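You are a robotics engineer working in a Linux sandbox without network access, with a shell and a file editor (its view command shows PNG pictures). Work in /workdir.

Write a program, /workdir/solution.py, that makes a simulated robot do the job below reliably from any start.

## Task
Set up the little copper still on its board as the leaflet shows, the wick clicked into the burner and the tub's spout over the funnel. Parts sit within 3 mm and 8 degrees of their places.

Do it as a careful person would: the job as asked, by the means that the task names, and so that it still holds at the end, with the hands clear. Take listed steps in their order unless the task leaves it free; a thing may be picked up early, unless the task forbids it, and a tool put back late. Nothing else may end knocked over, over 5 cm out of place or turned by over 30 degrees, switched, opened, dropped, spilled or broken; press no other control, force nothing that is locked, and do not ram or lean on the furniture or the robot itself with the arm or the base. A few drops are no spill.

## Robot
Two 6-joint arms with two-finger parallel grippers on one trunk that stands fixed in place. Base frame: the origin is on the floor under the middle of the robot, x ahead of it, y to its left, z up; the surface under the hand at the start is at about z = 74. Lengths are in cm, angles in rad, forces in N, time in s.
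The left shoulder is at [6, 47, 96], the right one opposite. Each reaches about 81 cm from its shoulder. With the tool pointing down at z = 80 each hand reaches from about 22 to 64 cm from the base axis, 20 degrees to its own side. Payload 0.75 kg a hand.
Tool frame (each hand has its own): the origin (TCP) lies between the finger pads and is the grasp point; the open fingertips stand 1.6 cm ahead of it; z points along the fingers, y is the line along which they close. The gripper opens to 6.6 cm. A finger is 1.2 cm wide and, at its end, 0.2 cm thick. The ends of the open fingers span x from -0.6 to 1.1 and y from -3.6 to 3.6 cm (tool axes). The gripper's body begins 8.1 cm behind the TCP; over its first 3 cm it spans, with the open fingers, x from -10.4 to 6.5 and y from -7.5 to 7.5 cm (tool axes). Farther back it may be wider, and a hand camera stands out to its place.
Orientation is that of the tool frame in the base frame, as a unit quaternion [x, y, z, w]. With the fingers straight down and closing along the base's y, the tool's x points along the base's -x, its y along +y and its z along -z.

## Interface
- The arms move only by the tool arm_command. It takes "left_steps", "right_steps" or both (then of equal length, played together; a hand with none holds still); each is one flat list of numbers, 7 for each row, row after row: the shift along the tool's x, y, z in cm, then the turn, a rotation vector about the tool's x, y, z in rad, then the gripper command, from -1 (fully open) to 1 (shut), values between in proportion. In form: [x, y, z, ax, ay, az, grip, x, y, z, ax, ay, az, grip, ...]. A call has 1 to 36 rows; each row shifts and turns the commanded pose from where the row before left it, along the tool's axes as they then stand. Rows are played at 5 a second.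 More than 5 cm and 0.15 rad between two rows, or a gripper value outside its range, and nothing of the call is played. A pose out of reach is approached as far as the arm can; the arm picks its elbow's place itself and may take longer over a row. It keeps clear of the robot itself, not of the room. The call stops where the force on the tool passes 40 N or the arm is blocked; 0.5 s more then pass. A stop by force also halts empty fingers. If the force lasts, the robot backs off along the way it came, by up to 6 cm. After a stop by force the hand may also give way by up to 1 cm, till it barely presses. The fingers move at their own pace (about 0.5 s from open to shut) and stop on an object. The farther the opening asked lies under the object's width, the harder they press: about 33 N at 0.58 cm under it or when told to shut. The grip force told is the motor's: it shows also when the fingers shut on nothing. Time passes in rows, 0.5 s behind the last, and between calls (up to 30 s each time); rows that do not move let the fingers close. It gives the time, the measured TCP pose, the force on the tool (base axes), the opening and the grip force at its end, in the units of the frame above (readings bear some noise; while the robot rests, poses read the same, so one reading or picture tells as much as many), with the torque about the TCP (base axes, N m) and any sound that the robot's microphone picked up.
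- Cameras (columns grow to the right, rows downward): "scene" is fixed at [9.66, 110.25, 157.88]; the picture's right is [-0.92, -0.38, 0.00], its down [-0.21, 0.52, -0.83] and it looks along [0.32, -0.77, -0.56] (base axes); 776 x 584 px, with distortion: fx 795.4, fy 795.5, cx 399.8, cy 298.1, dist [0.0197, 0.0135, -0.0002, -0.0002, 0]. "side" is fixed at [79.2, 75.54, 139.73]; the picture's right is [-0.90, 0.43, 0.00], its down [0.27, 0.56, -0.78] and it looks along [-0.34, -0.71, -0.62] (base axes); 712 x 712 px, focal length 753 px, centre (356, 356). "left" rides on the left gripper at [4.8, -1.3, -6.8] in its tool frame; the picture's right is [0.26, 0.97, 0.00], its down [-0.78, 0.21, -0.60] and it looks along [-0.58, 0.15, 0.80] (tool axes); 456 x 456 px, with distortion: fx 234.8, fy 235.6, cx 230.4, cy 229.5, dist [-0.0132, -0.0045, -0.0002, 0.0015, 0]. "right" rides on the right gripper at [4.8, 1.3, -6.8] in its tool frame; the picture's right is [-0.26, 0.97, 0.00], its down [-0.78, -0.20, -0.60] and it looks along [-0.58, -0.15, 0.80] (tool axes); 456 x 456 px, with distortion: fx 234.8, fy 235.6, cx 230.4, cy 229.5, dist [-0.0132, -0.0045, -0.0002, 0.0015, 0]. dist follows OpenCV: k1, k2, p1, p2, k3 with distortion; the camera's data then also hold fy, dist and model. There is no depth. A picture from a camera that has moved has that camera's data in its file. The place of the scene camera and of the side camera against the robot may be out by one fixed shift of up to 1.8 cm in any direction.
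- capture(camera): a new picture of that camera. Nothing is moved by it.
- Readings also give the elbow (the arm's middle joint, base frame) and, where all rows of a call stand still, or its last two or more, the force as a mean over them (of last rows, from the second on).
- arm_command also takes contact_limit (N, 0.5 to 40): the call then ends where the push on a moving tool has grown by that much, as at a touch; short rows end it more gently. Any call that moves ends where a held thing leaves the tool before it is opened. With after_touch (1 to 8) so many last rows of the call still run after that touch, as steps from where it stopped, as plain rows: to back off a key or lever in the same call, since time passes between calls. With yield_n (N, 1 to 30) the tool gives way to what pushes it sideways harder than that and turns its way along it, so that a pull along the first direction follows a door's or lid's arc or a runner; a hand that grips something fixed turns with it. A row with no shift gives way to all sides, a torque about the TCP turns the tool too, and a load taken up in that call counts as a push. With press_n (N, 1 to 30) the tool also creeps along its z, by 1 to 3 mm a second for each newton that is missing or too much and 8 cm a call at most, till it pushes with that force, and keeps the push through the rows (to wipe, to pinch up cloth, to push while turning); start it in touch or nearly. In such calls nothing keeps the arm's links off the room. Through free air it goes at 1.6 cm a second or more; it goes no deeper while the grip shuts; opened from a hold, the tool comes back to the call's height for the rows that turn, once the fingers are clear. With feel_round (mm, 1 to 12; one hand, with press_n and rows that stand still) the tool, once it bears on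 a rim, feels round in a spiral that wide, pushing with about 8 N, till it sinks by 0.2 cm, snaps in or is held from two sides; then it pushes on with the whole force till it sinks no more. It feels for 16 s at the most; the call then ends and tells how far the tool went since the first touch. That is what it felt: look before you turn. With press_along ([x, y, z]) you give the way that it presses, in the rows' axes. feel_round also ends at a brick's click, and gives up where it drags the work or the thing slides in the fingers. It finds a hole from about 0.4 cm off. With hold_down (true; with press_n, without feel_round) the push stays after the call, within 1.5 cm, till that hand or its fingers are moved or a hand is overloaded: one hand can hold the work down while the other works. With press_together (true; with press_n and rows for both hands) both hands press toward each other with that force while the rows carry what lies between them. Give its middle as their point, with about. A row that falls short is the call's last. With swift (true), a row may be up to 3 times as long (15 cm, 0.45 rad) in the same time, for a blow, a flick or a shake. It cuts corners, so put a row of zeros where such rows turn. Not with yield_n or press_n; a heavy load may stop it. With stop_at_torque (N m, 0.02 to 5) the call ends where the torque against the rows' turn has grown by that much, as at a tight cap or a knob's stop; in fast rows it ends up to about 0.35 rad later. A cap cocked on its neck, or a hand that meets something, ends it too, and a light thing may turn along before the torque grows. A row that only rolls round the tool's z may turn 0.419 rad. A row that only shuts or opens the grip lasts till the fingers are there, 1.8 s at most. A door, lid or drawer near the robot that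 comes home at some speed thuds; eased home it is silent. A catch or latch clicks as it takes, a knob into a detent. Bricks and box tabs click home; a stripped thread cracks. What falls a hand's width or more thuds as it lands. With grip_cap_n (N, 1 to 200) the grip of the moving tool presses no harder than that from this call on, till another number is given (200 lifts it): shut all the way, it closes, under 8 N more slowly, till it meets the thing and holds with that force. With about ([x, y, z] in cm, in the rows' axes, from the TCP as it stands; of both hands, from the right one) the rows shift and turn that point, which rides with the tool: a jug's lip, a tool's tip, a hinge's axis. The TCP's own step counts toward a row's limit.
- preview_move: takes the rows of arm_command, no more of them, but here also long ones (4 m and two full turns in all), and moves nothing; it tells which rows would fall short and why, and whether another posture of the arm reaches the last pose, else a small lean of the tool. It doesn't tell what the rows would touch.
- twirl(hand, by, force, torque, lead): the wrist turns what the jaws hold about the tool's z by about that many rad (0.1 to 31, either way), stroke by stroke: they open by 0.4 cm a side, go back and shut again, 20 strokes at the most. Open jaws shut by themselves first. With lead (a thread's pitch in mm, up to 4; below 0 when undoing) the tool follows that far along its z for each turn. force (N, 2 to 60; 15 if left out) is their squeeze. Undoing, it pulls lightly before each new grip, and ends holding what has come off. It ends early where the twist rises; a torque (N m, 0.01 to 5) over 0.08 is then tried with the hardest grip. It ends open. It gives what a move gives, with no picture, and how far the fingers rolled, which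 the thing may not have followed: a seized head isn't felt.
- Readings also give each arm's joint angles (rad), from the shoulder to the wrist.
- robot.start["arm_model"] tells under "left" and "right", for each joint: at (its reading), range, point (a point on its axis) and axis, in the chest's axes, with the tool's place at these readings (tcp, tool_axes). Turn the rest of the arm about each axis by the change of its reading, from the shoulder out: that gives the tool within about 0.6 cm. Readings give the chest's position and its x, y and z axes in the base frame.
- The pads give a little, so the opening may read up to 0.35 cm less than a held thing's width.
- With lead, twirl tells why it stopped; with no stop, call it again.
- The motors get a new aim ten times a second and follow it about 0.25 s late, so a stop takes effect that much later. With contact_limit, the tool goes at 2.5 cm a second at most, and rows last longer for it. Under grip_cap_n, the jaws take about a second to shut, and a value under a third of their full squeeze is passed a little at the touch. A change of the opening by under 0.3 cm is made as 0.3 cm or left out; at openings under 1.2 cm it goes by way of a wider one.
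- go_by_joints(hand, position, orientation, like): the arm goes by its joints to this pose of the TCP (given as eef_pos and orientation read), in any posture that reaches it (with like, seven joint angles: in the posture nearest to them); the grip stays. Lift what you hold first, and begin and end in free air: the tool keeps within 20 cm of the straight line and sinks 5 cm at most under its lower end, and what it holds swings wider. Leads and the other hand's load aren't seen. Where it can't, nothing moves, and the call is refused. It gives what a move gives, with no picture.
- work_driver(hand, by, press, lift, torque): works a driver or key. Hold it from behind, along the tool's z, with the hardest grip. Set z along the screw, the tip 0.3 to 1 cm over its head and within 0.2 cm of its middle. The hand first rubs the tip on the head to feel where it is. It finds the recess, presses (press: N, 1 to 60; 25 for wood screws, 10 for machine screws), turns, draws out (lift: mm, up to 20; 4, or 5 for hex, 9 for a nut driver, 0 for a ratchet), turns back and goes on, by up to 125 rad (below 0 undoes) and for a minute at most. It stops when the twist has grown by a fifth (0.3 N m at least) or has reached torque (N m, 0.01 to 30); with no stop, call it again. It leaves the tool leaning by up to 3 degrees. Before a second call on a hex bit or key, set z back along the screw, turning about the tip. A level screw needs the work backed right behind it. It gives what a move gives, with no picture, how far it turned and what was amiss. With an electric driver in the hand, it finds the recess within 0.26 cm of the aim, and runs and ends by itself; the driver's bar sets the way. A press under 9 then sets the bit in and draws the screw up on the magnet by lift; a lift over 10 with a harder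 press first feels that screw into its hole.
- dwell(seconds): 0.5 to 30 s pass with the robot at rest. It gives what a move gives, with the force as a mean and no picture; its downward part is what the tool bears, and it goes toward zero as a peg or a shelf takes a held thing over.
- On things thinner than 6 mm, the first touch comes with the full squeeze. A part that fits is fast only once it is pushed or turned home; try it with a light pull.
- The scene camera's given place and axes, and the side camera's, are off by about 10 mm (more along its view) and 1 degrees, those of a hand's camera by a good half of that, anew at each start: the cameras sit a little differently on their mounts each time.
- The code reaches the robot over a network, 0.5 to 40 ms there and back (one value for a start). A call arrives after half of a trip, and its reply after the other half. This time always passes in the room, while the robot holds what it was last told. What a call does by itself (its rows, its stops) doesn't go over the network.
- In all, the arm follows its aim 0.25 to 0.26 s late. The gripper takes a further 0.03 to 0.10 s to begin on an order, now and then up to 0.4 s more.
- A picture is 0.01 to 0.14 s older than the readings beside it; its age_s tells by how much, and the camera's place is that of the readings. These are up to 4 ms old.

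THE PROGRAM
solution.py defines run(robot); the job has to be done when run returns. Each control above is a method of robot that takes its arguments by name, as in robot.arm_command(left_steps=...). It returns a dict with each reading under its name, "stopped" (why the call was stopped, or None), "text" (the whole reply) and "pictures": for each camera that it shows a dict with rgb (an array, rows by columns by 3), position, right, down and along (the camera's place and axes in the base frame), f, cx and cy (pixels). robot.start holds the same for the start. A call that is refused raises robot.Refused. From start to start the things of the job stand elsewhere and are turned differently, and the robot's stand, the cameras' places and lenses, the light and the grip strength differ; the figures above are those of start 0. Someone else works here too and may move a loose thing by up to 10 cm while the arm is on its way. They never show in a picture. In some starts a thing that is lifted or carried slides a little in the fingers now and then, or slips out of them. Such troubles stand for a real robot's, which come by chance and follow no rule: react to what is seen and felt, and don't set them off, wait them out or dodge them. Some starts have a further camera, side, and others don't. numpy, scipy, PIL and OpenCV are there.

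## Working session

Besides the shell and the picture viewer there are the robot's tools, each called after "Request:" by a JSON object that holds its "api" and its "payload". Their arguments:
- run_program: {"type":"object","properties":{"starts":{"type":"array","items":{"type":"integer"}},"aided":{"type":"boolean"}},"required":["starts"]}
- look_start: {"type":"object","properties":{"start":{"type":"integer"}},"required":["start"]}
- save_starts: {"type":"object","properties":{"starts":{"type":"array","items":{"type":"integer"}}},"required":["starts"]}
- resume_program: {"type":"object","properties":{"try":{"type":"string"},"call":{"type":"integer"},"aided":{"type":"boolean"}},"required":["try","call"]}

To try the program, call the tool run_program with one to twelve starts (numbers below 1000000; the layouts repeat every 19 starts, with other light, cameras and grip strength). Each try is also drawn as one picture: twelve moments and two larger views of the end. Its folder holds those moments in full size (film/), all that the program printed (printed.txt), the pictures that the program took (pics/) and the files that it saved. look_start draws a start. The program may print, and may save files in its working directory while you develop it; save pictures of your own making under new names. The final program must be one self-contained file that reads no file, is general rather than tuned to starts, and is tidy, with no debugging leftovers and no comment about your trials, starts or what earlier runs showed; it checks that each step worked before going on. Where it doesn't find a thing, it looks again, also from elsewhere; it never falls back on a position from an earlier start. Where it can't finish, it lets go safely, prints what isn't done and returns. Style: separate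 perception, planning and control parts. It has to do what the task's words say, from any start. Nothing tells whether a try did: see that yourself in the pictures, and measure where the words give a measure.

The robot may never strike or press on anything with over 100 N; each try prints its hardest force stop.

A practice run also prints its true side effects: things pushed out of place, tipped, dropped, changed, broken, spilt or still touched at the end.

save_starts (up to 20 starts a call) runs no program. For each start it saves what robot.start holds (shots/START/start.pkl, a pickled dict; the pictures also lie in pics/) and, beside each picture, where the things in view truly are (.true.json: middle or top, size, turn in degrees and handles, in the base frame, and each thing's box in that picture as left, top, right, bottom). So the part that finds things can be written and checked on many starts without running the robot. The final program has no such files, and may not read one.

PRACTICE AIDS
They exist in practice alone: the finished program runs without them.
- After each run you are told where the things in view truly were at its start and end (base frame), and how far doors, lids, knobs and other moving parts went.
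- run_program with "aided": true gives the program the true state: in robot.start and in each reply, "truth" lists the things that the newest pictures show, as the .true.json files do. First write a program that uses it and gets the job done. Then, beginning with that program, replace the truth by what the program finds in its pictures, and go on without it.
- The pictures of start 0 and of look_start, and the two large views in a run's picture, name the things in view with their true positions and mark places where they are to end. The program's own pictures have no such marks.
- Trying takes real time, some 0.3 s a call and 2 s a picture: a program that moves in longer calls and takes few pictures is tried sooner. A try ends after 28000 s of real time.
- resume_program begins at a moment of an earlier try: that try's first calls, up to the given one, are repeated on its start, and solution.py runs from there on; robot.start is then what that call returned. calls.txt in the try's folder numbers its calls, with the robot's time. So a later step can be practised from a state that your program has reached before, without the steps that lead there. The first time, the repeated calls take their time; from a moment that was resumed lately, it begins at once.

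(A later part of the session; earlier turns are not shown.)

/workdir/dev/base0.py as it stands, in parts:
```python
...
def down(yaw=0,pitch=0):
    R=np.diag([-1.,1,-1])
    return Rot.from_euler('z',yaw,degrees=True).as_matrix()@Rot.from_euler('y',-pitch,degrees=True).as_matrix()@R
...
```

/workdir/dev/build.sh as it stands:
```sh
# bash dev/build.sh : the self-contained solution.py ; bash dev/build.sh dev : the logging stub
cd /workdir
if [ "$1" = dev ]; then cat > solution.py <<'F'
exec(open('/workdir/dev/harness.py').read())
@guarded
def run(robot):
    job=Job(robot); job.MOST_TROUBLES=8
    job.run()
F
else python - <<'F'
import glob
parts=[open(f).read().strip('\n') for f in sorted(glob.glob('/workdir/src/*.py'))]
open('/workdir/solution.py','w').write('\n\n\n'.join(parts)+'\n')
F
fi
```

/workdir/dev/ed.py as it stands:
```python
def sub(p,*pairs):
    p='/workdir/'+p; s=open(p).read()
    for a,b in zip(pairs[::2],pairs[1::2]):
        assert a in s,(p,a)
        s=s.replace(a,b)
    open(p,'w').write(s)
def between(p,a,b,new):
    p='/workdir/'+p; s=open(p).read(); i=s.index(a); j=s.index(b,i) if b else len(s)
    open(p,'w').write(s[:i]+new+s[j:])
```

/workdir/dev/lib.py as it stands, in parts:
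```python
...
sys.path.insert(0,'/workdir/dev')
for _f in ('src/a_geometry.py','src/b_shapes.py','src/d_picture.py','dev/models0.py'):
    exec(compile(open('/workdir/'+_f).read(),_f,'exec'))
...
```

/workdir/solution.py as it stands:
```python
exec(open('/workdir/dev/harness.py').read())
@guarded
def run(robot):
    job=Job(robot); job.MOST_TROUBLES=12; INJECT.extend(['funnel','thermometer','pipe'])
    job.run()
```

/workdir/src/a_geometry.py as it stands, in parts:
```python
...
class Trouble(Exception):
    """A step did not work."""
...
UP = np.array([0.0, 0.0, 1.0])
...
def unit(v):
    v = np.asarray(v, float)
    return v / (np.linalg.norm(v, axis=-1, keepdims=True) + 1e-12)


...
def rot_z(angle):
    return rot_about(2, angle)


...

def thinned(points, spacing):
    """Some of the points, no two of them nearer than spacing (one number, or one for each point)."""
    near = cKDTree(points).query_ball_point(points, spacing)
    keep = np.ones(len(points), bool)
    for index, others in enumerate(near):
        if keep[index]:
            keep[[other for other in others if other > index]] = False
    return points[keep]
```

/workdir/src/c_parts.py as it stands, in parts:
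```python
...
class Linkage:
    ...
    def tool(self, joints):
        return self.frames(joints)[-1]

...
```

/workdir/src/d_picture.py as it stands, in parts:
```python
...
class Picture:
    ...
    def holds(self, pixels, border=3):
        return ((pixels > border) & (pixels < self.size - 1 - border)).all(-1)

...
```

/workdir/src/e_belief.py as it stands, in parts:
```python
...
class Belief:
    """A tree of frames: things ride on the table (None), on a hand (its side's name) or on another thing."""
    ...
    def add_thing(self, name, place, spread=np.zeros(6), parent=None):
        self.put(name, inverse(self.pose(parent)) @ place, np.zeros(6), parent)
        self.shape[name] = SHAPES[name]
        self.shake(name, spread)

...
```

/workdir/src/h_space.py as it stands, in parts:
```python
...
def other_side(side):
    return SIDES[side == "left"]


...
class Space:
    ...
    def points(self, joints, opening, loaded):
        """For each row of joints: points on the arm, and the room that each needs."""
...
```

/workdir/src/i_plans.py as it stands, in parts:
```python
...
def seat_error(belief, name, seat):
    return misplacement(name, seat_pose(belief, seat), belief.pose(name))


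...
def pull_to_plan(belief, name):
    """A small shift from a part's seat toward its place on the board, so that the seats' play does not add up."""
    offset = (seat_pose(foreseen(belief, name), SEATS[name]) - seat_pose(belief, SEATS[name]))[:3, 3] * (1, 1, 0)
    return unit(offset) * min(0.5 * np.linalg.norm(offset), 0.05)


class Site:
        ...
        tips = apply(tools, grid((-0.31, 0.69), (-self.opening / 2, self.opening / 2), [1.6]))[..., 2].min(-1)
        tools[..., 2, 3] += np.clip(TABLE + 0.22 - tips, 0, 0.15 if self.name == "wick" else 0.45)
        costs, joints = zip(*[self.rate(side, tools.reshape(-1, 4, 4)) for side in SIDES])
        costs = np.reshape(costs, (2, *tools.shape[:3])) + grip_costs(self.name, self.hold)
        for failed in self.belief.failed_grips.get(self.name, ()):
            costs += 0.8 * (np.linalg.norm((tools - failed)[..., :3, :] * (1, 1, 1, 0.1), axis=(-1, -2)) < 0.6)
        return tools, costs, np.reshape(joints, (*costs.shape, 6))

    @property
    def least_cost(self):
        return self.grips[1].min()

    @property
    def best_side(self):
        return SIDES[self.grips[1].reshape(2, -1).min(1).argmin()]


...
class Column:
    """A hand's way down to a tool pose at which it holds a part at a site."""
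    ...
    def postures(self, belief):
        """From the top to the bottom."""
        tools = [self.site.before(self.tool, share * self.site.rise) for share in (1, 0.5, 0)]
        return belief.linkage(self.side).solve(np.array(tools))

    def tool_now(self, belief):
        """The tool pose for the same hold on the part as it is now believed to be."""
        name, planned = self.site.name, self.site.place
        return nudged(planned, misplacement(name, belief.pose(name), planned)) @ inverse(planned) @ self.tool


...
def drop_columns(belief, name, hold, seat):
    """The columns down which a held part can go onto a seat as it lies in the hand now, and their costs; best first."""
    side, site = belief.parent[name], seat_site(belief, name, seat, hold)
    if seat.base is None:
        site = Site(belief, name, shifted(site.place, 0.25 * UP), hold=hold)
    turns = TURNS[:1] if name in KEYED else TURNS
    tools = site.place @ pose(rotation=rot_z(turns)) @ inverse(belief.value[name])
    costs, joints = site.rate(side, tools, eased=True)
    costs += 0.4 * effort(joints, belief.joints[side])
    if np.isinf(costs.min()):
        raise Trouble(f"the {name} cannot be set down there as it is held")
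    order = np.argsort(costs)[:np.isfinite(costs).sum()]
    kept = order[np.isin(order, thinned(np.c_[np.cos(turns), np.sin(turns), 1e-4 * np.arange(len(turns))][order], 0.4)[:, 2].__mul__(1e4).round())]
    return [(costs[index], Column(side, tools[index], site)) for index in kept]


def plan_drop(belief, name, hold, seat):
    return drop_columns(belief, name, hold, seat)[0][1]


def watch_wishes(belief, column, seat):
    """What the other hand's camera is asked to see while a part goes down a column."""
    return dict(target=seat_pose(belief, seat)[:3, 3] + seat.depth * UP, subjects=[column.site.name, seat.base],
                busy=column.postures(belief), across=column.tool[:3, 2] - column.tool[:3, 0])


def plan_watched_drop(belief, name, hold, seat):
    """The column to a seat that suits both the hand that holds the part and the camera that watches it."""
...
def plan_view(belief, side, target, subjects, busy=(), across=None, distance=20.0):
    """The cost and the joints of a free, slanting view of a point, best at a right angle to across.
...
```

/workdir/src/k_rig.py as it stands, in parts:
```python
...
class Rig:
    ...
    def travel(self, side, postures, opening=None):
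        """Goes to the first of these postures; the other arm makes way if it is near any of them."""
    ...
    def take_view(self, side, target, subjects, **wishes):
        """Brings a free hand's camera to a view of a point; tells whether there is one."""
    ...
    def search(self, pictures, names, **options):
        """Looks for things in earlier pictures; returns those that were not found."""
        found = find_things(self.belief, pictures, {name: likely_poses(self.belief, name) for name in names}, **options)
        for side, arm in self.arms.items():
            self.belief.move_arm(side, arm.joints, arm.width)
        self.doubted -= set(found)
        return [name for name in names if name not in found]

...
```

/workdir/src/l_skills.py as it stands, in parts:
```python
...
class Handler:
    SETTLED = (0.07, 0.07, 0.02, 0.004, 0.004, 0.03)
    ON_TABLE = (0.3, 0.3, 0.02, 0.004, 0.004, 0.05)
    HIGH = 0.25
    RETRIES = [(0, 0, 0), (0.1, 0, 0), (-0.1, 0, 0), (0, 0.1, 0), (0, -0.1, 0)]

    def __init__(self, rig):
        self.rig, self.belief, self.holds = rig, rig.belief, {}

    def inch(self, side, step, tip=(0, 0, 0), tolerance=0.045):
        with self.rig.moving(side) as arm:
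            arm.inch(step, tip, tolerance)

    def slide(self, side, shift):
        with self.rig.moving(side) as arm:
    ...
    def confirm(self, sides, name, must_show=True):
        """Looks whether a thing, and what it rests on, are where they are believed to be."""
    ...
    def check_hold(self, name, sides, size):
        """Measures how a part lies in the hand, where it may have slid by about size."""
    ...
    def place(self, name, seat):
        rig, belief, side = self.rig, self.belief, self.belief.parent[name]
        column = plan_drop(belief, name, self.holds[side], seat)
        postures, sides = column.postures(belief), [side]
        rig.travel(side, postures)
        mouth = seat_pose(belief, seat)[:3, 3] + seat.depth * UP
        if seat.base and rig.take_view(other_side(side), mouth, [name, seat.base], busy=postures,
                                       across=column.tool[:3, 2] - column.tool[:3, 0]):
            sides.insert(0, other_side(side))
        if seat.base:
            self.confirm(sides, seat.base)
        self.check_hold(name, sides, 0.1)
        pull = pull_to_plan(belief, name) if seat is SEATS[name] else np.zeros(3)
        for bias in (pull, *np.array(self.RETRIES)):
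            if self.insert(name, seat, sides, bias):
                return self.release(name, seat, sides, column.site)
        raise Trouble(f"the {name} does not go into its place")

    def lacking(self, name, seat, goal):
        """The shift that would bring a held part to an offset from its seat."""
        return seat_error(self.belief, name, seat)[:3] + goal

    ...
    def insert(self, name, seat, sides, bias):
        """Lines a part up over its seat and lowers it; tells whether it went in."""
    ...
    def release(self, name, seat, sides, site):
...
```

```bash
cd /workdir && python - <<'F'
exec(open('dev/ed.py').read())
between('src/a_geometry.py','def thinned(',None,'''def spaced(points, spacing):
    """Marks some of the points, the earlier ones first, no two of them nearer than spacing (or each one's own)."""
    keep = np.ones(len(points), bool)
    for index, others in enumerate(cKDTree(points).query_ball_point(points, spacing)):
        if keep[index]:
            keep[[other for other in others if other > index]] = False
    return keep


def thinned(points, spacing):
    return points[spaced(points, spacing)]
''')
between('src/i_plans.py','    kept = order[np.isin','\n\ndef plan_drop(','''    return [(costs[index], Column(side, tools[index], site)) for index in order[spaced(rot_z(turns[order])[:, 0], 0.4)]]
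''')
sub('src/i_plans.py','''    def tool_now(self, belief):''','''    @property
    def sight(self):
        """The level direction in which the hand's camera looks at the part."""
        return unit((self.tool[:3, 2] - self.tool[:3, 0]) * (1, 1, 0))

    def tool_now(self, belief):''','across=column.tool[:3, 2] - column.tool[:3, 0])','across=column.sight)')
between('src/l_skills.py','        column = plan_drop(belief, name, self.holds[side], seat)','    def lacking(','''        column = plan_watched_drop(belief, name, self.holds[side], seat)
        rig.travel(side, column.postures(belief))
        sides = [side]
        if seat.base:
            if rig.take_view(other_side(side), **watch_wishes(belief, column, seat)):
                sides.insert(0, other_side(side))
            self.confirm(sides, seat.base)
        self.check_hold(name, sides, 0.1)
        pull = pull_to_plan(belief, name) if seat is SEATS[name] else np.zeros(3)
        for bias in (pull, *np.array(self.RETRIES) @ (column.sight, np.cross(UP, column.sight))):
            if self.insert(name, seat, sides, bias):
                return self.release(name, seat, sides, column.site)
        raise Trouble(f"the {name} does not go into its place")

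''')
sub('src/l_skills.py','''    RETRIES = [(0, 0, 0), (0.1, 0, 0), (-0.1, 0, 0), (0, 0.1, 0), (0, -0.1, 0)]
''','''    # Offsets to try after a miss: along the hand camera's sight, which it judges worst, and across it.
    RETRIES = [(0, 0), (0.15, 0), (-0.15, 0), (0, 0.1), (0, -0.1), (0.3, 0), (-0.3, 0)]
''')
F
cat dev/all.sh dev/t7.py dev/ev.py dev/st.py; ls runs | tail -30
```

```text
export OMP_NUM_THREADS=1; (python $1 ${2:-99} 0 1 2 3 4 5 6 7 8 9 > /tmp/a.txt 2>&1 &  python $1 ${2:-99} 10 11 12 13 14 15 16 17 18 > /tmp/b.txt 2>&1; wait); cat /tmp/a.txt /tmp/b.txt
exec(open('/workdir/dev/util.py').read())
import json
def world(k):
    st=pickle.load(open(f'/workdir/shots/{k}/start.pkl','rb')); T=pickle.load(open('/workdir/dev/layouts.pkl','rb'))[k]
    B=Belief()
    for h in SIDES:
        q=Linkage.nominal(h).solve(pose((30,-38*Linkage.nominal(h).sign,103),tool_axes(0,.1)))
        B.add_arm(h,q,inverse(Linkage.nominal(h).tool(jr(st,h)))@Picture(h,st['pictures'][h]).told); B.move_arm(h,q,6.6)
    for n,p in T.items(): B.add_thing(n,p,np.zeros(6))
    return B,T
if __name__=='__main__':
  for k in map(int,sys.argv[2:]):
    B,T=world(k); t0=time.time(); line=''; todo=[n for n in SEATS]
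    while len(todo)>13-int(sys.argv[1]) and todo:
        n=todo[0]
        try: m=plan_move(B,todo)
        except Trouble as e:
            line+=' %s XX'%n[:3]; B.add_thing(n,seat_pose(B,SEATS[n]),np.zeros(6)); todo.pop(0); continue
        n=m.name; h=m.column.side; g=seat_pose(B,m.seat); B.joints[h]=m.column.postures(B)[-1]; B.hand_over(n,h)
        try: c=plan_drop(B,n,m.column.site.hold,m.seat)
        except Trouble: line+=' DROPFAIL'; c=m.column
        line+=' %s %s%d'%(n[:3],h[0],round(angle_between(-c.tool[:3,2],UP)/DEG))
        if m.seat is SEATS[n]:
            todo.pop(0); P=c.postures(B); B.joints[h]=P[0]; tg=g[:3,3]+m.seat.depth*UP; o=other_side(h)
            q=plan_view(B,o,tg,[n,m.seat.base],P,c.tool[:3,2]-c.tool[:3,0])[1]
            if q is None: line+='(-)'
            else:
                d=tg-(B.linkage(o).tool(q)@B.value[o,'camera'])[:3,3]
                line+='(%d)'%(np.linalg.norm(d))
        else: line+='->%d,%d'%tuple(g[:2,3])+('/%d'%(heading(m.seat.place[:3,0])/DEG) if n=='pipe' else '')+('/s%d'%(np.arcsin((inverse(B.value[n]))[2,1])/DEG) if n=='wick' else '')
        B.add_thing(n,g,np.zeros(6))
    print(k,line,round(time.time()-t0),flush=True)
# errors of the parts against the board's plan and against their bases; python dev/ev.py RUN...
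exec(open('/workdir/dev/util.py').read())
def judge(T):
    B=Belief(); out=[]
    for n,p in T.items(): B.add_thing(n,p)
    for n,s in SEATS.items():
        if n not in T: out.append(n[:3]+' ??'); continue
        ideal=seat_pose(foreseen(B,n),s); e=misplacement(n,ideal,T[n]); r=seat_error(B,n,s)
        a,b,t=np.linalg.norm(e[:3]),np.linalg.norm(r[:3]),np.linalg.norm(e[3:])/DEG
        out.append('%s%s %.0f/%.0f'%('**' if max(a,b)>.26 or t>5 else '',n[:3],100*a,100*b)+(' %.0f°'%t if t>2 else ''))
    return ' '.join(out)
if __name__=='__main__':
  for run in sys.argv[1:]:
    print(run,judge(pickle.load(open(f'/workdir/runs/{run}/truth.pkl','rb'))))
import re,sys,glob,numpy as np
DEPTH=dict(burner=.6,wick=.83,trivet=.6,boiler=.6,sieve=1.5,helmet=.8,flask=.6,funnel=1,pillar=1.6,tub=.7,coil=6.68,pipe=1.19,thermometer=1.7)
for run in sys.argv[1:]:
  for f in sorted(glob.glob(f'/workdir/runs/{run}*/log.txt')):
    out=[]; cur=None
    for l in open(f):
        if m:=re.search(r' insert (\w+) seat\((\w+)',l): cur=[m[1],[]] if m[2]!='None' else None; out+=[cur] if cur else []
        elif cur and (m:=re.search(r'steer h([\d.]+) lack \[([^\]]*)\]',l)):
            g=float(m[1])-DEPTH[cur[0]]; v=np.array(m[2].split(),float)
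            if g<.85: cur[1].append('%.0f'%(100*np.hypot(*v[:2]))+('!%.0f'%(100*(g-v[2])) if g-v[2]<.2 else ''))
        elif cur and 'lower h' in l: cur[1].append('v')
    print(f.split('/')[-2],' '.join(n[:3]+':'+','.join(v).replace(',v','v') for n,v in out))
033_start7
036_start11
036_start112
036_start122
036_start127
036_start137
036_start8
037_start0
037_start11
037_start16
037_start4
038_start0
038_start4
039_start0
040_start1
040_start5
040_start6
040_start8
041_start218
041_start222
041_start223
041_start224
042_start222
042_start223
042_start224
042_start227
043_start13
043_start15
043_start2
043_start9
```

```bash
cd /workdir && python - <<'F'
exec(open('dev/ed.py').read())
sub('dev/t7.py','c=plan_drop(B,n,m.column.site.hold,m.seat)','c=plan_watched_drop(B,n,m.column.site.hold,m.seat)',
'q=plan_view(B,o,tg,[n,m.seat.base],P,c.tool[:3,2]-c.tool[:3,0])[1]','vc,q=plan_view(B,o,**watch_wishes(B,c,m.seat))',
"line+='(%d)'%(np.linalg.norm(d))","line+='(%.0f)'%vc")
F
time bash dev/all.sh dev/t7.py; grep -h " settle " runs/04[023]_start*/log.txt | head -5
```

```text
0  sie l44->58,54 bur l20(4) wic l0->40,40/s0 wic l60(2) tri l20(7) boi l20(2) sie l20(3) hel l20(2) fla r36(4) fun r20(4) pil r36(3) tub r44(2) coi r44(2) pip l36(1) the l36(2) 23
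1  the r44->38,-10 bur l10(4) wic l12->28,20/s90 wic l60(2) tri l20(6) boi l20(2) sie l20(3) hel l20(2) fla r20(3) fun r10(3) pil r20(3) tub r28(2) coi r28(2) pip l28(1) the l36(2) 30
2  the l44->30,7 bur l20(4) wic l15->30,24/s-25 wic l60(3) tri l20(7) boi l20(2) sie l20(3) hel l20(2) fla r20(4) fun r20(4) pil r28(3) tub r36(2) coi r36(2) pip l28(1) the l28(2) 27
3  bur l36(3) wic l46->36,8/s-25 wic l15->36,14/s0 wic l60(2) tri l28(7) boi l36(2) sie l36(3) hel l36(2) fla r44(4) fun r20->36,8 fun l20(3) pil r52(2) tub r36(3) coi r44(2) pip l15->34,10/135 pip r44(1) the l44(2) 52
4  bur l20(4) wic l0->34,26/s0 wic l60(3) tri l20(4) boi l20(2) sie l28(3) hel l20(2) fla r20(4) fun r36(2) pil r28(3) tub r36(3) coi r44(2) pip l36(1) the l36(4) 19
5  bur l20(3) wic r0->38,-8/s0 wic r60(2) tri l20(6) boi l20(2) sie l20(3) hel l28(2) fla r20(3) fun r20(3) pil r20(3) tub r28(3) coi r36(2) pip l36(1) the l36(2) 29
6  bur l36(3) wic l15->28,20/s0 wic l52(2) tri l36(7) boi l36(2) sie l36(2) hel l44(2) fla r44(3) fun r44(3) pil r36(3) tub r36(2) coi l36(2) pip r36(1) the l44(2) 19
7  bur l20(4) wic l60(2) tri l20(6) boi l20(2) sie l28(3) hel l20(2) fla r10(4) fun r10(4) pil r20(3) tub r28(3) coi r28(3) pip l36(1) the l36(2) 15
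8  bur l20(4) wic l44(3) tri l10(6) boi l20(2) sie l10(3) hel l20(2) fla r20(4) fun r10(3) pil r20(2) tub r36(2) coi r28(3) pip l28(1) the l28(2) 17
9  bur l20(3) wic l60(2) tri l20(6) boi l20(2) sie l20(3) hel l28(2) fla r10(3) fun r10(4) pil r28(2) tub r28(4) coi r20(3) pip l36(1) the l36(2) 15
10  bur l10(5) wic l60(3) tri l20(7) boi l20(2) sie l20(3) hel l20(2) fla r20(4) fun r20(4) pil r36(3) tub r44(2) coi r44(2) pip l28(1) the l28(2) 20
11  hel l28->58,48 bur l10(4) wic l60(2) tri l20(6) boi l20(2) sie l20(3) hel l20(2) fla r28(5) fun r28(3) pil r44(3) tub r20->28,-20 tub r44(1) coi l28(2) pip l20(1) the l20(3) 18
12  bur l36(3) pip l15->33,17/135 wic l0->36,8/s-70 wic l60(2) tri l28(7) boi l36(2) sie l36(3) hel l36(2) fla r20->38,-10 fla l28(3) fun r10->38,-10 fun l28(3) pil r52(3) tub r36->56,-26 tub r44(2) coi l44(2) pip l44(1) the l44(2) 60
13  the l44->58,54 bur l20(4) wic l15->42,50/s0 wic l52(3) tri l20(6) boi l20(2) sie l20(3) hel l28(2) fla r20(4) fun r20(3) pil r28(3) tub r44(2) coi r44(2) pip l28(1) the l28(3) 20
14  bur l10(5) wic l15->36,54/s0 wic l60(2) tri l10(7) boi l20(2) sie l20(3) hel l20(2) fla r28(5) fun r36(3) pil r36(3) tub r44(1) coi r44(2) pip l20(1) the l20(3) 21
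15  bur l10(4) wic l0->42,36/s0 wic l60(3) tri l10(6) boi l20(2) sie l20(3) hel l20(2) fla r28(6) fun l36(2) pil r44(3) tub r20->34,-18 tub l44(2) coi r52(2) pip l20(1) the l20(3) 20
16  bur l44(3) boi l20->54,40 wic l30->46,30/s0 wic l60(2) tri l44(6) boi l44(1) sie l44(3) hel l52(1) fla r10->28,-2 fla l20(3) fun l52(3) pil r20->28,-2 pil l20(1) tub r36->28,-12 tub l36(2) coi r20->28,-2 coi l28(3) pip l15->39,14/150 pip l44(1) the l52(4) 29
17  bur l20(4) wic l0->42,52/s-70 wic l0->36,48/s0 wic l60(3) tri l10(6) boi l20(2) sie l28(3) hel l20(2) fla r20(5) fun r20(4) pil r36(3) tub r44(1) coi r44(2) pip l28(1) the l20(3) 36
18  bur l20(4) wic l0->40,30/s0 wic l60(2) tri l20(7) boi l20(2) sie l10(4) hel l28(2) fla r28(5) fun r28(3) pil r44(2) tub r20->46,-20 tub r44(1) coi r52(2) pip l28(1) the l20(3) 20
 134.5 c72    settle thermometer [ 0.08 -0.1   0.05 -1.2  -0.73  0.  ]
 181.5 c118    settle burner [ 0.09 -0.   -0.    0.01 -0.23 -0.  ]
 181.5 c118  settle burner [ 0.09 -0.   -0.    0.   -0.   -0.  ]
 232.7 c160    settle wick [-0.33 -0.34  0.38 -0.22 -0.18 -0.  ]
 293.9 c217    settle wick [-0.06 -0.03 -0.07 -0.7   0.11  0.  ]
real	4m7.137s
user	8m2.745s
sys	0m3.129s
```

```bash
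cd /workdir && cat > dev/t18.py <<'F'
# placement bias: believed error before release, after release, and true error; base axes
exec(open('/workdir/dev/ev.py').read().split("if __name__")[0])
import re,glob,collections
R=collections.defaultdict(list)
for run in sys.argv[1:]:
  for f in sorted(glob.glob(f'/workdir/runs/{run}*/log.txt')):
    try: T=pickle.load(open(f.replace('log.txt','truth.pkl'),'rb'))
    except Exception: T={}
    B=Belief()
    for n,p in T.items(): B.add_thing(n,p)
    hand={}; last={}; st={}; hov={}; cur=None
    for l in open(f):
        if m:=re.search(r' pick (\w+) col\((\w+)',l): hand[m[1]]=m[2]
        if m:=re.search(r' insert (\w+) seat\((\w+) ',l): cur=m[1] if m[2]==SEATS[m[1]].base else None
        if cur and (m:=re.search(r'steer h\S+ lack \[([^\]]*)\]',l)): hov[cur]=np.array(m[1].split(),float)
        if cur and (m:=re.search(r'lower h\S+ lack \[([^\]]*)\]',l)): last[cur]=np.array(m[1].split(),float)
        if cur and (m:=re.search(r' settle (\w+) \[([^\]]*)\]',l)) and m[1]==cur: st[cur]=np.array(m[2].split(),float)[:3]
    for n in st:
        if n in T and n in last and n in hand and SEATS[n].base in T and n!='wick':
            e=seat_error(B,n,SEATS[n])[:3]
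            if np.linalg.norm(e)<.5: R[n,hand[n]].append(np.r_[hov[n][:2],last[n][:2],st[n][:2],e[:2]])
print('lack: hover | low | settled | true   (seat minus part, 0.01 cm)')
for k in sorted(R,key=lambda k:(k[1],list(SEATS).index(k[0]))):
    a=100*np.array(R[k]); print('%-12s %-5s n=%2d'%(*k,len(a)),' | '.join('%3.0f %3.0f (%2.0f %2.0f)'%(*a[:,i:i+2].mean(0),*a[:,i:i+2].std(0)) for i in (0,2,4,6)))
F
python dev/t18.py 036 037 038 039 040 042 043; python dev/ev.py 040_start{1,5,6,8} 042_start{223,224,227} 043_start{13,9,15}
```

```text
lack: hover | low | settled | true   (seat minus part, 0.01 cm)
burner       left  n=16  -0   1 ( 2  3) |   2   4 ( 4  4) |   1   4 ( 5  5) |   8  -0 ( 7  6)
trivet       left  n=16  -1   1 ( 1  3) |  -2   5 ( 4  4) |  -2   5 ( 4  4) |   3   5 ( 8  5)
boiler       left  n=16   2   0 ( 2  3) |  -0   8 ( 5  5) |   1   8 ( 5  6) |   0   2 ( 6  5)
sieve        left  n=16   1  -0 ( 4  2) |  -2   8 ( 5  5) |  -1   5 ( 7  5) |   1   3 ( 7  8)
helmet       left  n=16  -0   1 ( 2  2) |  -2   5 ( 3  3) |  -1   2 ( 3  3) |   2   1 ( 6  7)
flask        left  n= 1   3  -2 ( 0  0) |   6   5 ( 0  0) |   7   5 ( 0  0) |   4   2 ( 0  0)
funnel       left  n= 2   0  -1 ( 4  1) |   2   8 ( 3  4) |  -2  10 ( 2  0) |  -5   0 ( 5  0)
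pillar       left  n= 1   2   0 ( 0  0) |   2   0 ( 0  0) |   2   1 ( 0  0) |   1   3 ( 0  0)
tub          left  n= 3   1   2 ( 3  1) |   0   9 ( 7  4) |   1   8 ( 7  3) |  -2   7 ( 6  4)
coil         left  n= 3   1   1 ( 3  2) |  -5   6 ( 7  5) |  -9   8 ( 4  9) |  -2   6 ( 7  6)
pipe         left  n=15   1  -1 ( 2  3) |   3   1 ( 3  4) |   2  -1 ( 3  4) |   1  -1 ( 4  4)
thermometer  left  n=11  -0  -1 ( 2  3) |   1  -1 ( 3  4) |  -2  -1 ( 2  4) |  -1  -1 ( 6  2)
flask        right n=15   1  -1 ( 2  4) |   3  -3 ( 4  4) |   6  -2 ( 4  5) |   7  -1 ( 7  6)
funnel       right n=13  -1   0 ( 2  3) |   1  -4 ( 5  6) |  -1  -3 ( 6  6) |  -5  -4 ( 5  6)
pillar       right n=15   3   2 ( 8  8) |  -1  -2 ( 3  3) |   0  -1 ( 3  3) |   1  -1 ( 4  4)
tub          right n=13   2   3 ( 4  3) |   2  -5 ( 5  6) |   5  -2 ( 4  6) |  -3  -1 ( 6  7)
coil         right n=13   0   1 ( 4  3) |   0  -7 ( 6  6) |  -1  -9 ( 4  7) |   6  -1 ( 8  7)
pipe         right n= 1   3   1 ( 0  0) |   7  -7 ( 0  0) |   6  -3 ( 0  0) |   0  -5 ( 0  0)
thermometer  right n= 1  -1  -1 ( 0  0) |   7  -1 ( 0  0) |   0  -2 ( 0  0) |   5   9 ( 0  0)
040_start1 bur 2/2 wic 7/7 tri 2/2 boi 2/0 sie 2/0 hel 11/10 fla 10/10 fun 12/17 pil 4/4 tub 8/8 coi 4/8 pip 6/1 the 8/7
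040_start5 bur 18/18 wic 19/7 tri 12/12 boi 12/0 sie 12/0 hel 12/0 fla 10/10 fun 10/14 pil 4/4 tub 11/7 coi 17/10 pip 11/1 the 11/8
040_start6 bur 23/23 wic 24/7 tri 8/8 boi 18/10 sie 18/0 hel 8/10 fla 9/9 fun 13/10 pil 7/7 tub 6/11 coi 9/14 pip 4/5 the 6/8
040_start8 bur 4/4 wic 8/7 tri 11/11 boi 12/10 sie 11/10 hel 11/10 fla 14/14 fun 17/10 pil 3/3 tub 9/6 coi 4/7 pip 11/5 the 10/6
042_start223 bur 10/10 wic 12/7 tri 10/10 boi 14/10 sie 14/0 hel 10/10 fla 10/10 fun 14/10 pil 0/0 tub 11/11 coi 10/17 pip 14/7 the 10/6
042_start224 bur 14/14 wic 16/7 tri 11/11 boi 24/14 **sie 33/10 **hel 30/14 fla 14/14 fun 17/10 pil 10/10 tub 2/10 2° coi 11/10 pip 20/1 the 21/4
042_start227 bur 19/19 wic 20/7 tri 12/12 boi 12/0 sie 16/14 hel 6/10 fla 10/10 fun 24/17 pil 7/7 tub 10/14 coi 12/10 pip 19/11 the 16/4
043_start13 bur 2/2 wic 7/7 tri 2/2 boi 2/0 sie 8/10 hel 2/0 fla 13/13 fun 13/14 pil 9/9 tub 2/10 coi 13/15 pip 2/7 the 7/7
043_start9 bur 6/6 wic 9/7 tri 7/7 boi 16/10 sie 16/0 hel 15/14 fla 10/10 fun 20/14 pil 3/3 tub 5/5 coi 11/13 pip 11/1 the 18/10
043_start15 bur 4/4 wic 8/7 tri 12/12 boi 12/0 sie 21/10 hel 12/0 fla 10/10 **fun 1451/1457 pil 7/7 tub 21/15 2° coi 12/11 pip 12/1 **the 2587/2579
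```

```bash
cd /workdir && python - <<'F'
exec(open('dev/ed.py').read())
sub('src/l_skills.py','''    HIGH = 0.25
''','''    HIGH = 0.25
    # The soft arms drift a little toward the robot's middle as they go down.
    DRIFT = {"left": (0, -0.03, 0), "right": (0, 0.03, 0)}
''','''        for bias in (pull, *np.array(self.RETRIES) @ (column.sight, np.cross(UP, column.sight))):
            if self.insert(name, seat, sides, bias):''','''        for bias in (pull, *np.array(self.RETRIES) @ (column.sight, np.cross(UP, column.sight))):
            if self.insert(name, seat, sides, bias - self.DRIFT[side]):''')
F
bash dev/build.sh dev; cat solution.py; grep -n "DRIFT" src/*.py
```

```text
exec(open('/workdir/dev/harness.py').read())
@guarded
def run(robot):
    job=Job(robot); job.MOST_TROUBLES=8
    job.run()
src/l_skills.py:12:    DRIFT = {"left": (0, -0.03, 0), "right": (0, 0.03, 0)}
src/l_skills.py:146:            if self.insert(name, seat, sides, bias - self.DRIFT[side]):
```

Request:
{"api": "run_program", "payload": {"starts": [243,236,239,244], "aided": true}}

```text
start 243: the program ran to its end; ended at 943 s after 865 calls; force stops 0; side effects: none; picture: runs/044_start243/film.png
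truly, at the start (base frame, cm): still board middle [46.3, 16.2, 75.5], turned -91.0 degrees; spirit burner middle [38.7, 56.8, 75.3], turned -73.0 degrees; iron trivet middle [44.7, 44.6, 77.1], turned -91.0 degrees; copper boiler middle [57.1, 46.5, 78.4], turned 86.0 degrees; mash sieve middle [34.9, 36.1, 75.6], turned -48.0 degrees; copper helmet middle [54.8, 57.6, 77.3], turned -19.0 degrees; oak pillar middle [47.1, -36.5, 78.3], turned -80.0 degrees; cooling tub middle [52.6, -11.2, 77.9], turned 90.0 degrees; copper coil middle [49.4, -23.4, 78.2], turned -129.0 degrees; swan neck pipe middle [29.0, 10.0, 79.5], turned -97.0 degrees; dial thermometer middle [30.8, 48.9, 75.7], turned -19.0 degrees; blue flask middle [40.1, -19.1, 76.8], turned 132.0 degrees; small funnel middle [62.3, 5.3, 75.5], turned 145.0 degrees; wick plug middle [58.7, 25.1, 75.0], turned -117.0 degrees; pipe holder middle [29.4, 13.0, 76.5], turned -97.0 degrees
truly, at the end (base frame, cm): still board middle [46.3, 16.2, 75.5], turned -91.0 degrees; spirit burner middle [46.4, 24.2, 76.7], turned 151.0 degrees; iron trivet middle [46.4, 24.1, 78.5], turned -162.0 degrees; copper boiler middle [46.4, 24.0, 85.4], turned 47.0 degrees; mash sieve middle [46.4, 23.9, 89.9], turned -125.0 degrees; copper helmet middle [46.4, 24.1, 92.3], turned -64.0 degrees; oak pillar middle [46.3, 12.2, 79.6], turned 57.0 degrees; cooling tub middle [46.3, 10.1, 87.1], turned -88.0 degrees; copper coil middle [46.1, 12.2, 88.5], turned -16.0 degrees; swan neck pipe middle [46.3, 18.2, 96.0], turned -92.0 degrees; dial thermometer middle [46.3, 20.6, 100.6], turned -168.0 degrees; blue flask middle [46.0, 4.6, 78.2], turned -118.0 degrees; small funnel middle [46.0, 4.5, 81.4], turned 99.0 degrees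; wick plug middle [46.4, 24.2, 78.4], turned 128.0 degrees; pipe holder middle [29.2, 13.2, 76.5], turned -96.0 degrees
Trying again: the wick is not where it was believed to be
The still is set up.

start 236: the program ran to its end; ended at 897 s after 827 calls; force stops 0; side effects: none; picture: runs/044_start236/film.png
truly, at the start (base frame, cm): still board middle [44.8, 2.5, 75.5], turned -89.0 degrees; spirit burner middle [29.1, 44.2, 75.3], turned 96.0 degrees; iron trivet middle [36.3, 30.1, 77.1], turned -164.0 degrees; copper boiler middle [52.3, 27.2, 78.4], turned -87.0 degrees; mash sieve middle [41.2, 56.8, 75.6], turned -174.0 degrees; copper helmet middle [54.6, 40.4, 77.3], turned 9.0 degrees; oak pillar middle [41.9, -23.8, 78.3], turned -32.0 degrees; cooling tub middle [57.5, -8.0, 77.9], turned -87.0 degrees; copper coil middle [48.6, -40.4, 78.2], turned 103.0 degrees; swan neck pipe middle [33.6, 0.2, 79.5], turned -89.0 degrees; dial thermometer middle [45.4, 46.5, 75.7], turned 18.0 degrees; blue flask middle [60.0, -25.5, 76.8], turned -42.0 degrees; small funnel middle [41.7, -31.7, 75.5], turned -136.0 degrees; wick plug middle [31.6, 19.6, 75.9], turned 134.0 degrees; pipe holder middle [33.5, 3.3, 76.5], turned -89.0 degrees; leaflet middle [75.5, 6.9, 87.3], turned -92.0 degrees
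truly, at the end (base frame, cm): still board middle [44.8, 2.5, 75.5], turned -89.0 degrees; spirit burner middle [44.6, 10.6, 76.7], turned -89.0 degrees; iron trivet middle [44.6, 10.6, 78.5], turned 162.0 degrees; copper boiler middle [44.6, 10.6, 85.4], turned -109.0 degrees; mash sieve middle [44.6, 10.6, 89.9], turned 77.0 degrees; copper helmet middle [44.6, 10.5, 92.3], turned -45.0 degrees; oak pillar middle [44.8, -1.4, 79.6], turned 54.0 degrees; cooling tub middle [44.9, -3.5, 87.1], turned -89.0 degrees; copper coil middle [44.9, -1.3, 88.5], turned -167.0 degrees; swan neck pipe middle [44.8, 4.6, 96.0], turned -89.0 degrees; dial thermometer middle [44.7, 7.0, 100.6], turned -97.0 degrees; blue flask middle [45.0, -8.9, 78.2], turned 16.0 degrees; small funnel middle [45.1, -8.9, 81.4], turned -151.0 degrees; wick plug middle [44.6, 10.6, 78.4], turned 108.0 degrees
Trying again: the wick is not where it was believed to be
The still is set up.

start 239: the program ran to its end; ended at 855 s after 837 calls; force stops 0; side effects: none; picture: runs/044_start239/film.png
truly, at the start (base frame, cm): still board middle [48.8, 11.5, 75.5], turned -92.0 degrees; spirit burner middle [40.0, 64.8, 75.3], turned -32.0 degrees; iron trivet middle [44.9, 51.7, 77.1], turned 173.0 degrees; copper boiler middle [48.1, 36.8, 78.4], turned -97.0 degrees; mash sieve middle [62.8, 37.0, 75.6], turned -137.0 degrees; copper helmet middle [62.0, 14.0, 77.3], turned 40.0 degrees; oak pillar middle [61.2, -24.9, 78.3], turned 24.0 degrees; cooling tub middle [54.2, -10.6, 77.9], turned 9.0 degrees; copper coil middle [40.1, -8.5, 78.2], turned -91.0 degrees; swan neck pipe middle [29.4, 9.8, 79.5], turned -96.0 degrees; dial thermometer middle [29.9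, 23.5, 76.5], turned -69.0 degrees; blue flask middle [36.1, -16.9, 76.8], turned 116.0 degrees; small funnel middle [35.6, -31.9, 75.5], turned -109.0 degrees; wick plug middle [36.7, 29.9, 75.0], turned 101.0 degrees; pipe holder middle [29.7, 12.9, 76.5], turned -96.0 degrees
truly, at the end (base frame, cm): still board middle [48.8, 11.5, 75.5], turned -92.0 degrees; spirit burner middle [49.0, 19.5, 76.7], turned -167.0 degrees; iron trivet middle [48.9, 19.5, 78.5], turned 118.0 degrees; copper boiler middle [49.0, 19.5, 85.4], turned -141.0 degrees; mash sieve middle [48.9, 19.5, 89.9], turned -165.0 degrees; copper helmet middle [49.0, 19.4, 92.3], turned 56.0 degrees; oak pillar middle [48.7, 7.5, 79.6], turned 92.0 degrees; cooling tub middle [48.6, 5.3, 87.1], turned -93.0 degrees; copper coil middle [48.6, 7.4, 88.5], turned -76.0 degrees; swan neck pipe middle [48.7, 13.4, 96.0], turned -92.0 degrees; dial thermometer middle [48.8, 15.8, 100.6], turned -36.0 degrees; blue flask middle [48.3, -0.1, 78.2], turned 94.0 degrees; small funnel middle [48.4, 0.0, 81.4], turned -136.0 degrees; wick plug middle [49.0, 19.5, 78.4], turned 116.0 degrees; pipe holder middle [29.5, 12.9, 76.5], turned -96.0 degrees
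Trying again: the right arm stopped: stopped in row 4 (right hand): the held thing left the tool; the commanded pose is now the measured one
The still is set up.

start 244: the program ran to its end; ended at 1329 s after 857 calls; force stops 0; side effects: trial pillar on the floor; picture: runs/044_start244/film.png
truly, at the start (base frame, cm): still board middle [56.6, 9.8, 75.5], turned 116.0 degrees; spirit burner middle [49.4, 48.5, 75.3], turned -119.0 degrees; iron trivet middle [35.4, 35.7, 77.1], turned -172.0 degrees; copper boiler middle [56.8, 35.4, 78.4], turned 86.0 degrees; mash sieve middle [41.2, 54.3, 75.6], turned 139.0 degrees; copper helmet middle [58.6, 55.5, 77.3], turned -107.0 degrees; oak pillar middle [54.5, -35.0, 78.3], turned -109.0 degrees; cooling tub middle [63.8, -17.0, 77.9], turned 111.0 degrees; copper coil middle [43.1, -30.6, 78.2], turned -119.0 degrees; swan neck pipe middle [37.8, 3.4, 79.5], turned -83.0 degrees; dial thermometer middle [38.6, 14.1, 76.5], turned 94.0 degrees; blue flask middle [45.1, -20.5, 76.8], turned -9.0 degrees; small funnel middle [47.8, -12.6, 75.5], turned 135.0 degrees; wick plug middle [68.3, 31.7, 75.0], turned 155.0 degrees; pipe holder middle [37.4, 6.4, 76.5], turned -83.0 degrees
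truly, at the end (base frame, cm): still board middle [56.5, 9.7, 75.5], turned 115.0 degrees; spirit burner middle [59.9, 2.5, 76.7], turned 147.0 degrees; iron trivet middle [59.9, 2.4, 78.5], turned 34.0 degrees; copper boiler middle [59.9, 2.3, 85.4], turned -24.0 degrees; mash sieve middle [59.8, 2.2, 89.9], turned -18.0 degrees; copper helmet middle [59.8, 2.2, 92.3], turned 132.0 degrees; oak pillar middle [97.3, 29.0, 2.5], turned 176.0 degrees; cooling tub middle [63.8, -17.0, 77.9], turned 111.0 degrees; copper coil middle [43.1, -30.6, 78.2], turned -119.0 degrees; swan neck pipe middle [37.8, 3.4, 79.5], turned -83.0 degrees; dial thermometer middle [38.6, 14.1, 76.5], turned 94.0 degrees; blue flask middle [51.6, 20.1, 78.2], turned -33.0 degrees; small funnel middle [51.5, 20.0, 81.4], turned 119.0 degrees; wick plug middle [59.9, 2.5, 78.4], turned 118.0 degrees; pipe holder middle [37.4, 6.4, 76.5], turned -83.0 degrees
Trying again: the flask is not where it was believed to be
Trying again: the pillar is not where it was believed to be
Trying again: the pillar is not to be found
Trying again: the pillar is not to be found
Trying again: the pillar is not to be found
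Trying again: the pillar is not to be found
Trying again: the pillar is not to be found
Trying again: the pillar is not to be found
Trying again: the pillar is not to be found
Not done: pillar, tub, coil, pipe, thermometer
```

```bash
cd /workdir && python dev/ev.py 044_start{243,236,239,244}; cat dev/lg2.sh; grep -n "pillar" runs/044_start244/log.txt | cut -c1-220 | head -50
```

```text
044_start243 bur 4/4 wic 8/7 tri 11/11 boi 20/10 **sie 30/10 hel 11/10 fla 14/14 fun 25/14 pil 7/7 tub 0/7 3° coi 13/13 pip 4/7 the 8/8
044_start236 bur 12/12 wic 14/7 tri 12/12 boi 12/0 sie 12/0 hel 6/10 fla 10/10 fun 17/14 pil 12/12 tub 10/6 coi 20/11 pip 11/5 the 11/6
044_start239 bur 8/8 wic 11/7 tri 18/18 boi 8/10 sie 18/10 hel 12/10 fla 15/15 fun 10/17 pil 4/4 tub 12/10 coi 12/11 pip 20/10 the 18/2
044_start244 bur 5/5 wic 9/7 tri 5/5 boi 15/10 **sie 26/14 **hel 26/14 fla 5/5 fun 21/17 **pil 8189/8189 **tub 3496/7775 4° **coi 4662/2443 **pip 2598/2500 162° **the 3229/1132
# the story of some parts in a run: bash dev/lg2.sh RUN pattern [width]
grep -E "$2|TROUBLE|INJECT" /workdir/runs/$1/log.txt | grep -v -E "^ *[0-9.]+ c[0-9]+ +(L[0-9]+|steer|lower|opening|push|park|take_view|STATE|insert|release|find_again)" | cut -c1-${3:-150}
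10:  34.5 c24  found ['pillar'] 10 {'pillar': (1.11, [54.8, -35.0, 74.0], 0, 16)} 2.4s
361: 587.0 c511  STATE 511 ['pillar']
362: 587.0 c511  pick pillar col(right [ 54.16 -35.    82.43] lean20 b6 rise10.5)
363: 593.1 c513   L161 r pillar=90 moved [-0.02  0.03  0.  ] | tub92 spo80 w6.59
364: 594.4 c515   L162 r pillar=92 moved [-0.01  0.01  0.  ] | tub95 w6.59
365: 595.4 c517   L163 r pillar=93 moved [-0.  0.  0.] |  w6.59
366: 598.8 c521   L164 r pillar=91 moved [-0.  0.  0.] |  w6.59
367: 600.3 c523   L165 r pillar=91 moved [ 0. -0.  0.] |  w6.59
369: 604.5 c526   L166 r pillar=92 inhand [-0.12  0.    0.04] | tub98 w5.06
370: 606.0 c527  place pillar seat(None [28. -2. 74.])
371: 609.4 c529   L167 r pillar=89 inhand [-0.  0.  0.] | boi98 hel89 hol90 w5.06
372: 609.4 c529   insert pillar seat(None [28. -2. 74.]) ['right'] [ 0.   -0.03  0.  ]
373: 611.2 c531    L168 r pillar=87 inhand [-0.   -0.   -0.01] | boa92 boi84 tri85 hel83 fla95 fun93 hol92 pip94 the88 w5.06
375: 613.0 c533    L169 r pillar=89 inhand [ 0. -0.  0.] | boa93 boi83 tri90 fla86 fun92 wic95 hol94 pip95 the93 w5.06
377: 615.5 c536    L170 r pillar=88 inhand [-0. -0.  0.] | boa91 boi80 tri87 fun94 wic95 hol94 pip95 the91 w5.06
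379: 616.9 c538    L171 r pillar=87 inhand [ 0.02 -0.   -0.01] | boa94 boi85 tri87 fun94 wic92 hol95 pip96 the91 w5.06
381: 618.3 c540    L172 r pillar=88 inhand [ 0.12  0.01 -0.04] | boa92 boi85 tri91 fun93 wic92 hol95 pip96 the91 w5.06
383: 618.3 c540   release pillar seat(None [28. -2. 74.]) ['right'] <<run_path>.Site object at 0x7f27b465d400>
385: 620.9 c542    L173 r pillar=47 moved [-0.  0. -0.] | boa93 boi86 tri89 fun93 wic89 hol94 pip96 the89 w6.36
387: 624.4 c544    L174 r pillar=35 moved [-0.  0.  0.] | boa92 boi86 tri88 hel90 fla92 fun93 wic88 hol95 pip94 the86 w6.36
388: 624.4 c544    TROUBLE in release the pillar is not where it was believed to be
389: 624.4 c544   TROUBLE in place the pillar is not where it was believed to be
390: 624.4 c544  STATE 544 ['pillar']
391: 625.7 c545  find_again pillar
393: 631.2 c546   take_view right [27.94 -1.98 74.  ] ['pillar']
395: 634.5 c548   take_view right [27.94 -1.98 74.  ] ['pillar']
396: 639.7 c550   found ['pillar'] 2 {} 8.6s
398: 639.7 c550   take_view right [27.94 -1.98 74.  ] ['pillar']
400: 650.5 c552   take_view right [27.94 -1.98 74.  ] ['pillar']
401: 655.3 c554   found ['pillar'] 4 {} 11.8s
405: 693.4 c572   found ['pillar'] 8 {} 7.3s
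409: 725.7 c590   found ['pillar'] 8 {} 7.2s
410: 725.7 c590   TROUBLE in find_again the pillar is not to be found
411: 725.7 c590  STATE 590 ['pillar']
412: 725.7 c590  find_again pillar
414: 725.7 c590   take_view right [27.94 -1.98 74.  ] ['pillar']
416: 737.7 c592   take_view right [27.94 -1.98 74.  ] ['pillar']
417: 742.9 c594   found ['pillar'] 2 {} 8.7s
419: 742.9 c594   take_view right [27.94 -1.98 74.  ] ['pillar']
421: 753.6 c596   take_view right [27.94 -1.98 74.  ] ['pillar']
422: 758.4 c598   found ['pillar'] 4 {} 11.4s
426: 794.2 c616   found ['pillar'] 8 {} 6.7s
430: 824.1 c634   found ['pillar'] 8 {} 6.7s
431: 824.1 c634   TROUBLE in find_again the pillar is not to be found
432: 824.1 c634  STATE 634 ['pillar']
433: 824.1 c634  find_again pillar
435: 824.1 c634   take_view right [27.94 -1.98 74.  ] ['pillar']
437: 835.9 c636   take_view right [27.94 -1.98 74.  ] ['pillar']
438: 842.0 c639   found ['pillar'] 2 {} 9.6s
440: 842.0 c639   take_view right [27.94 -1.98 74.  ] ['pillar']
```

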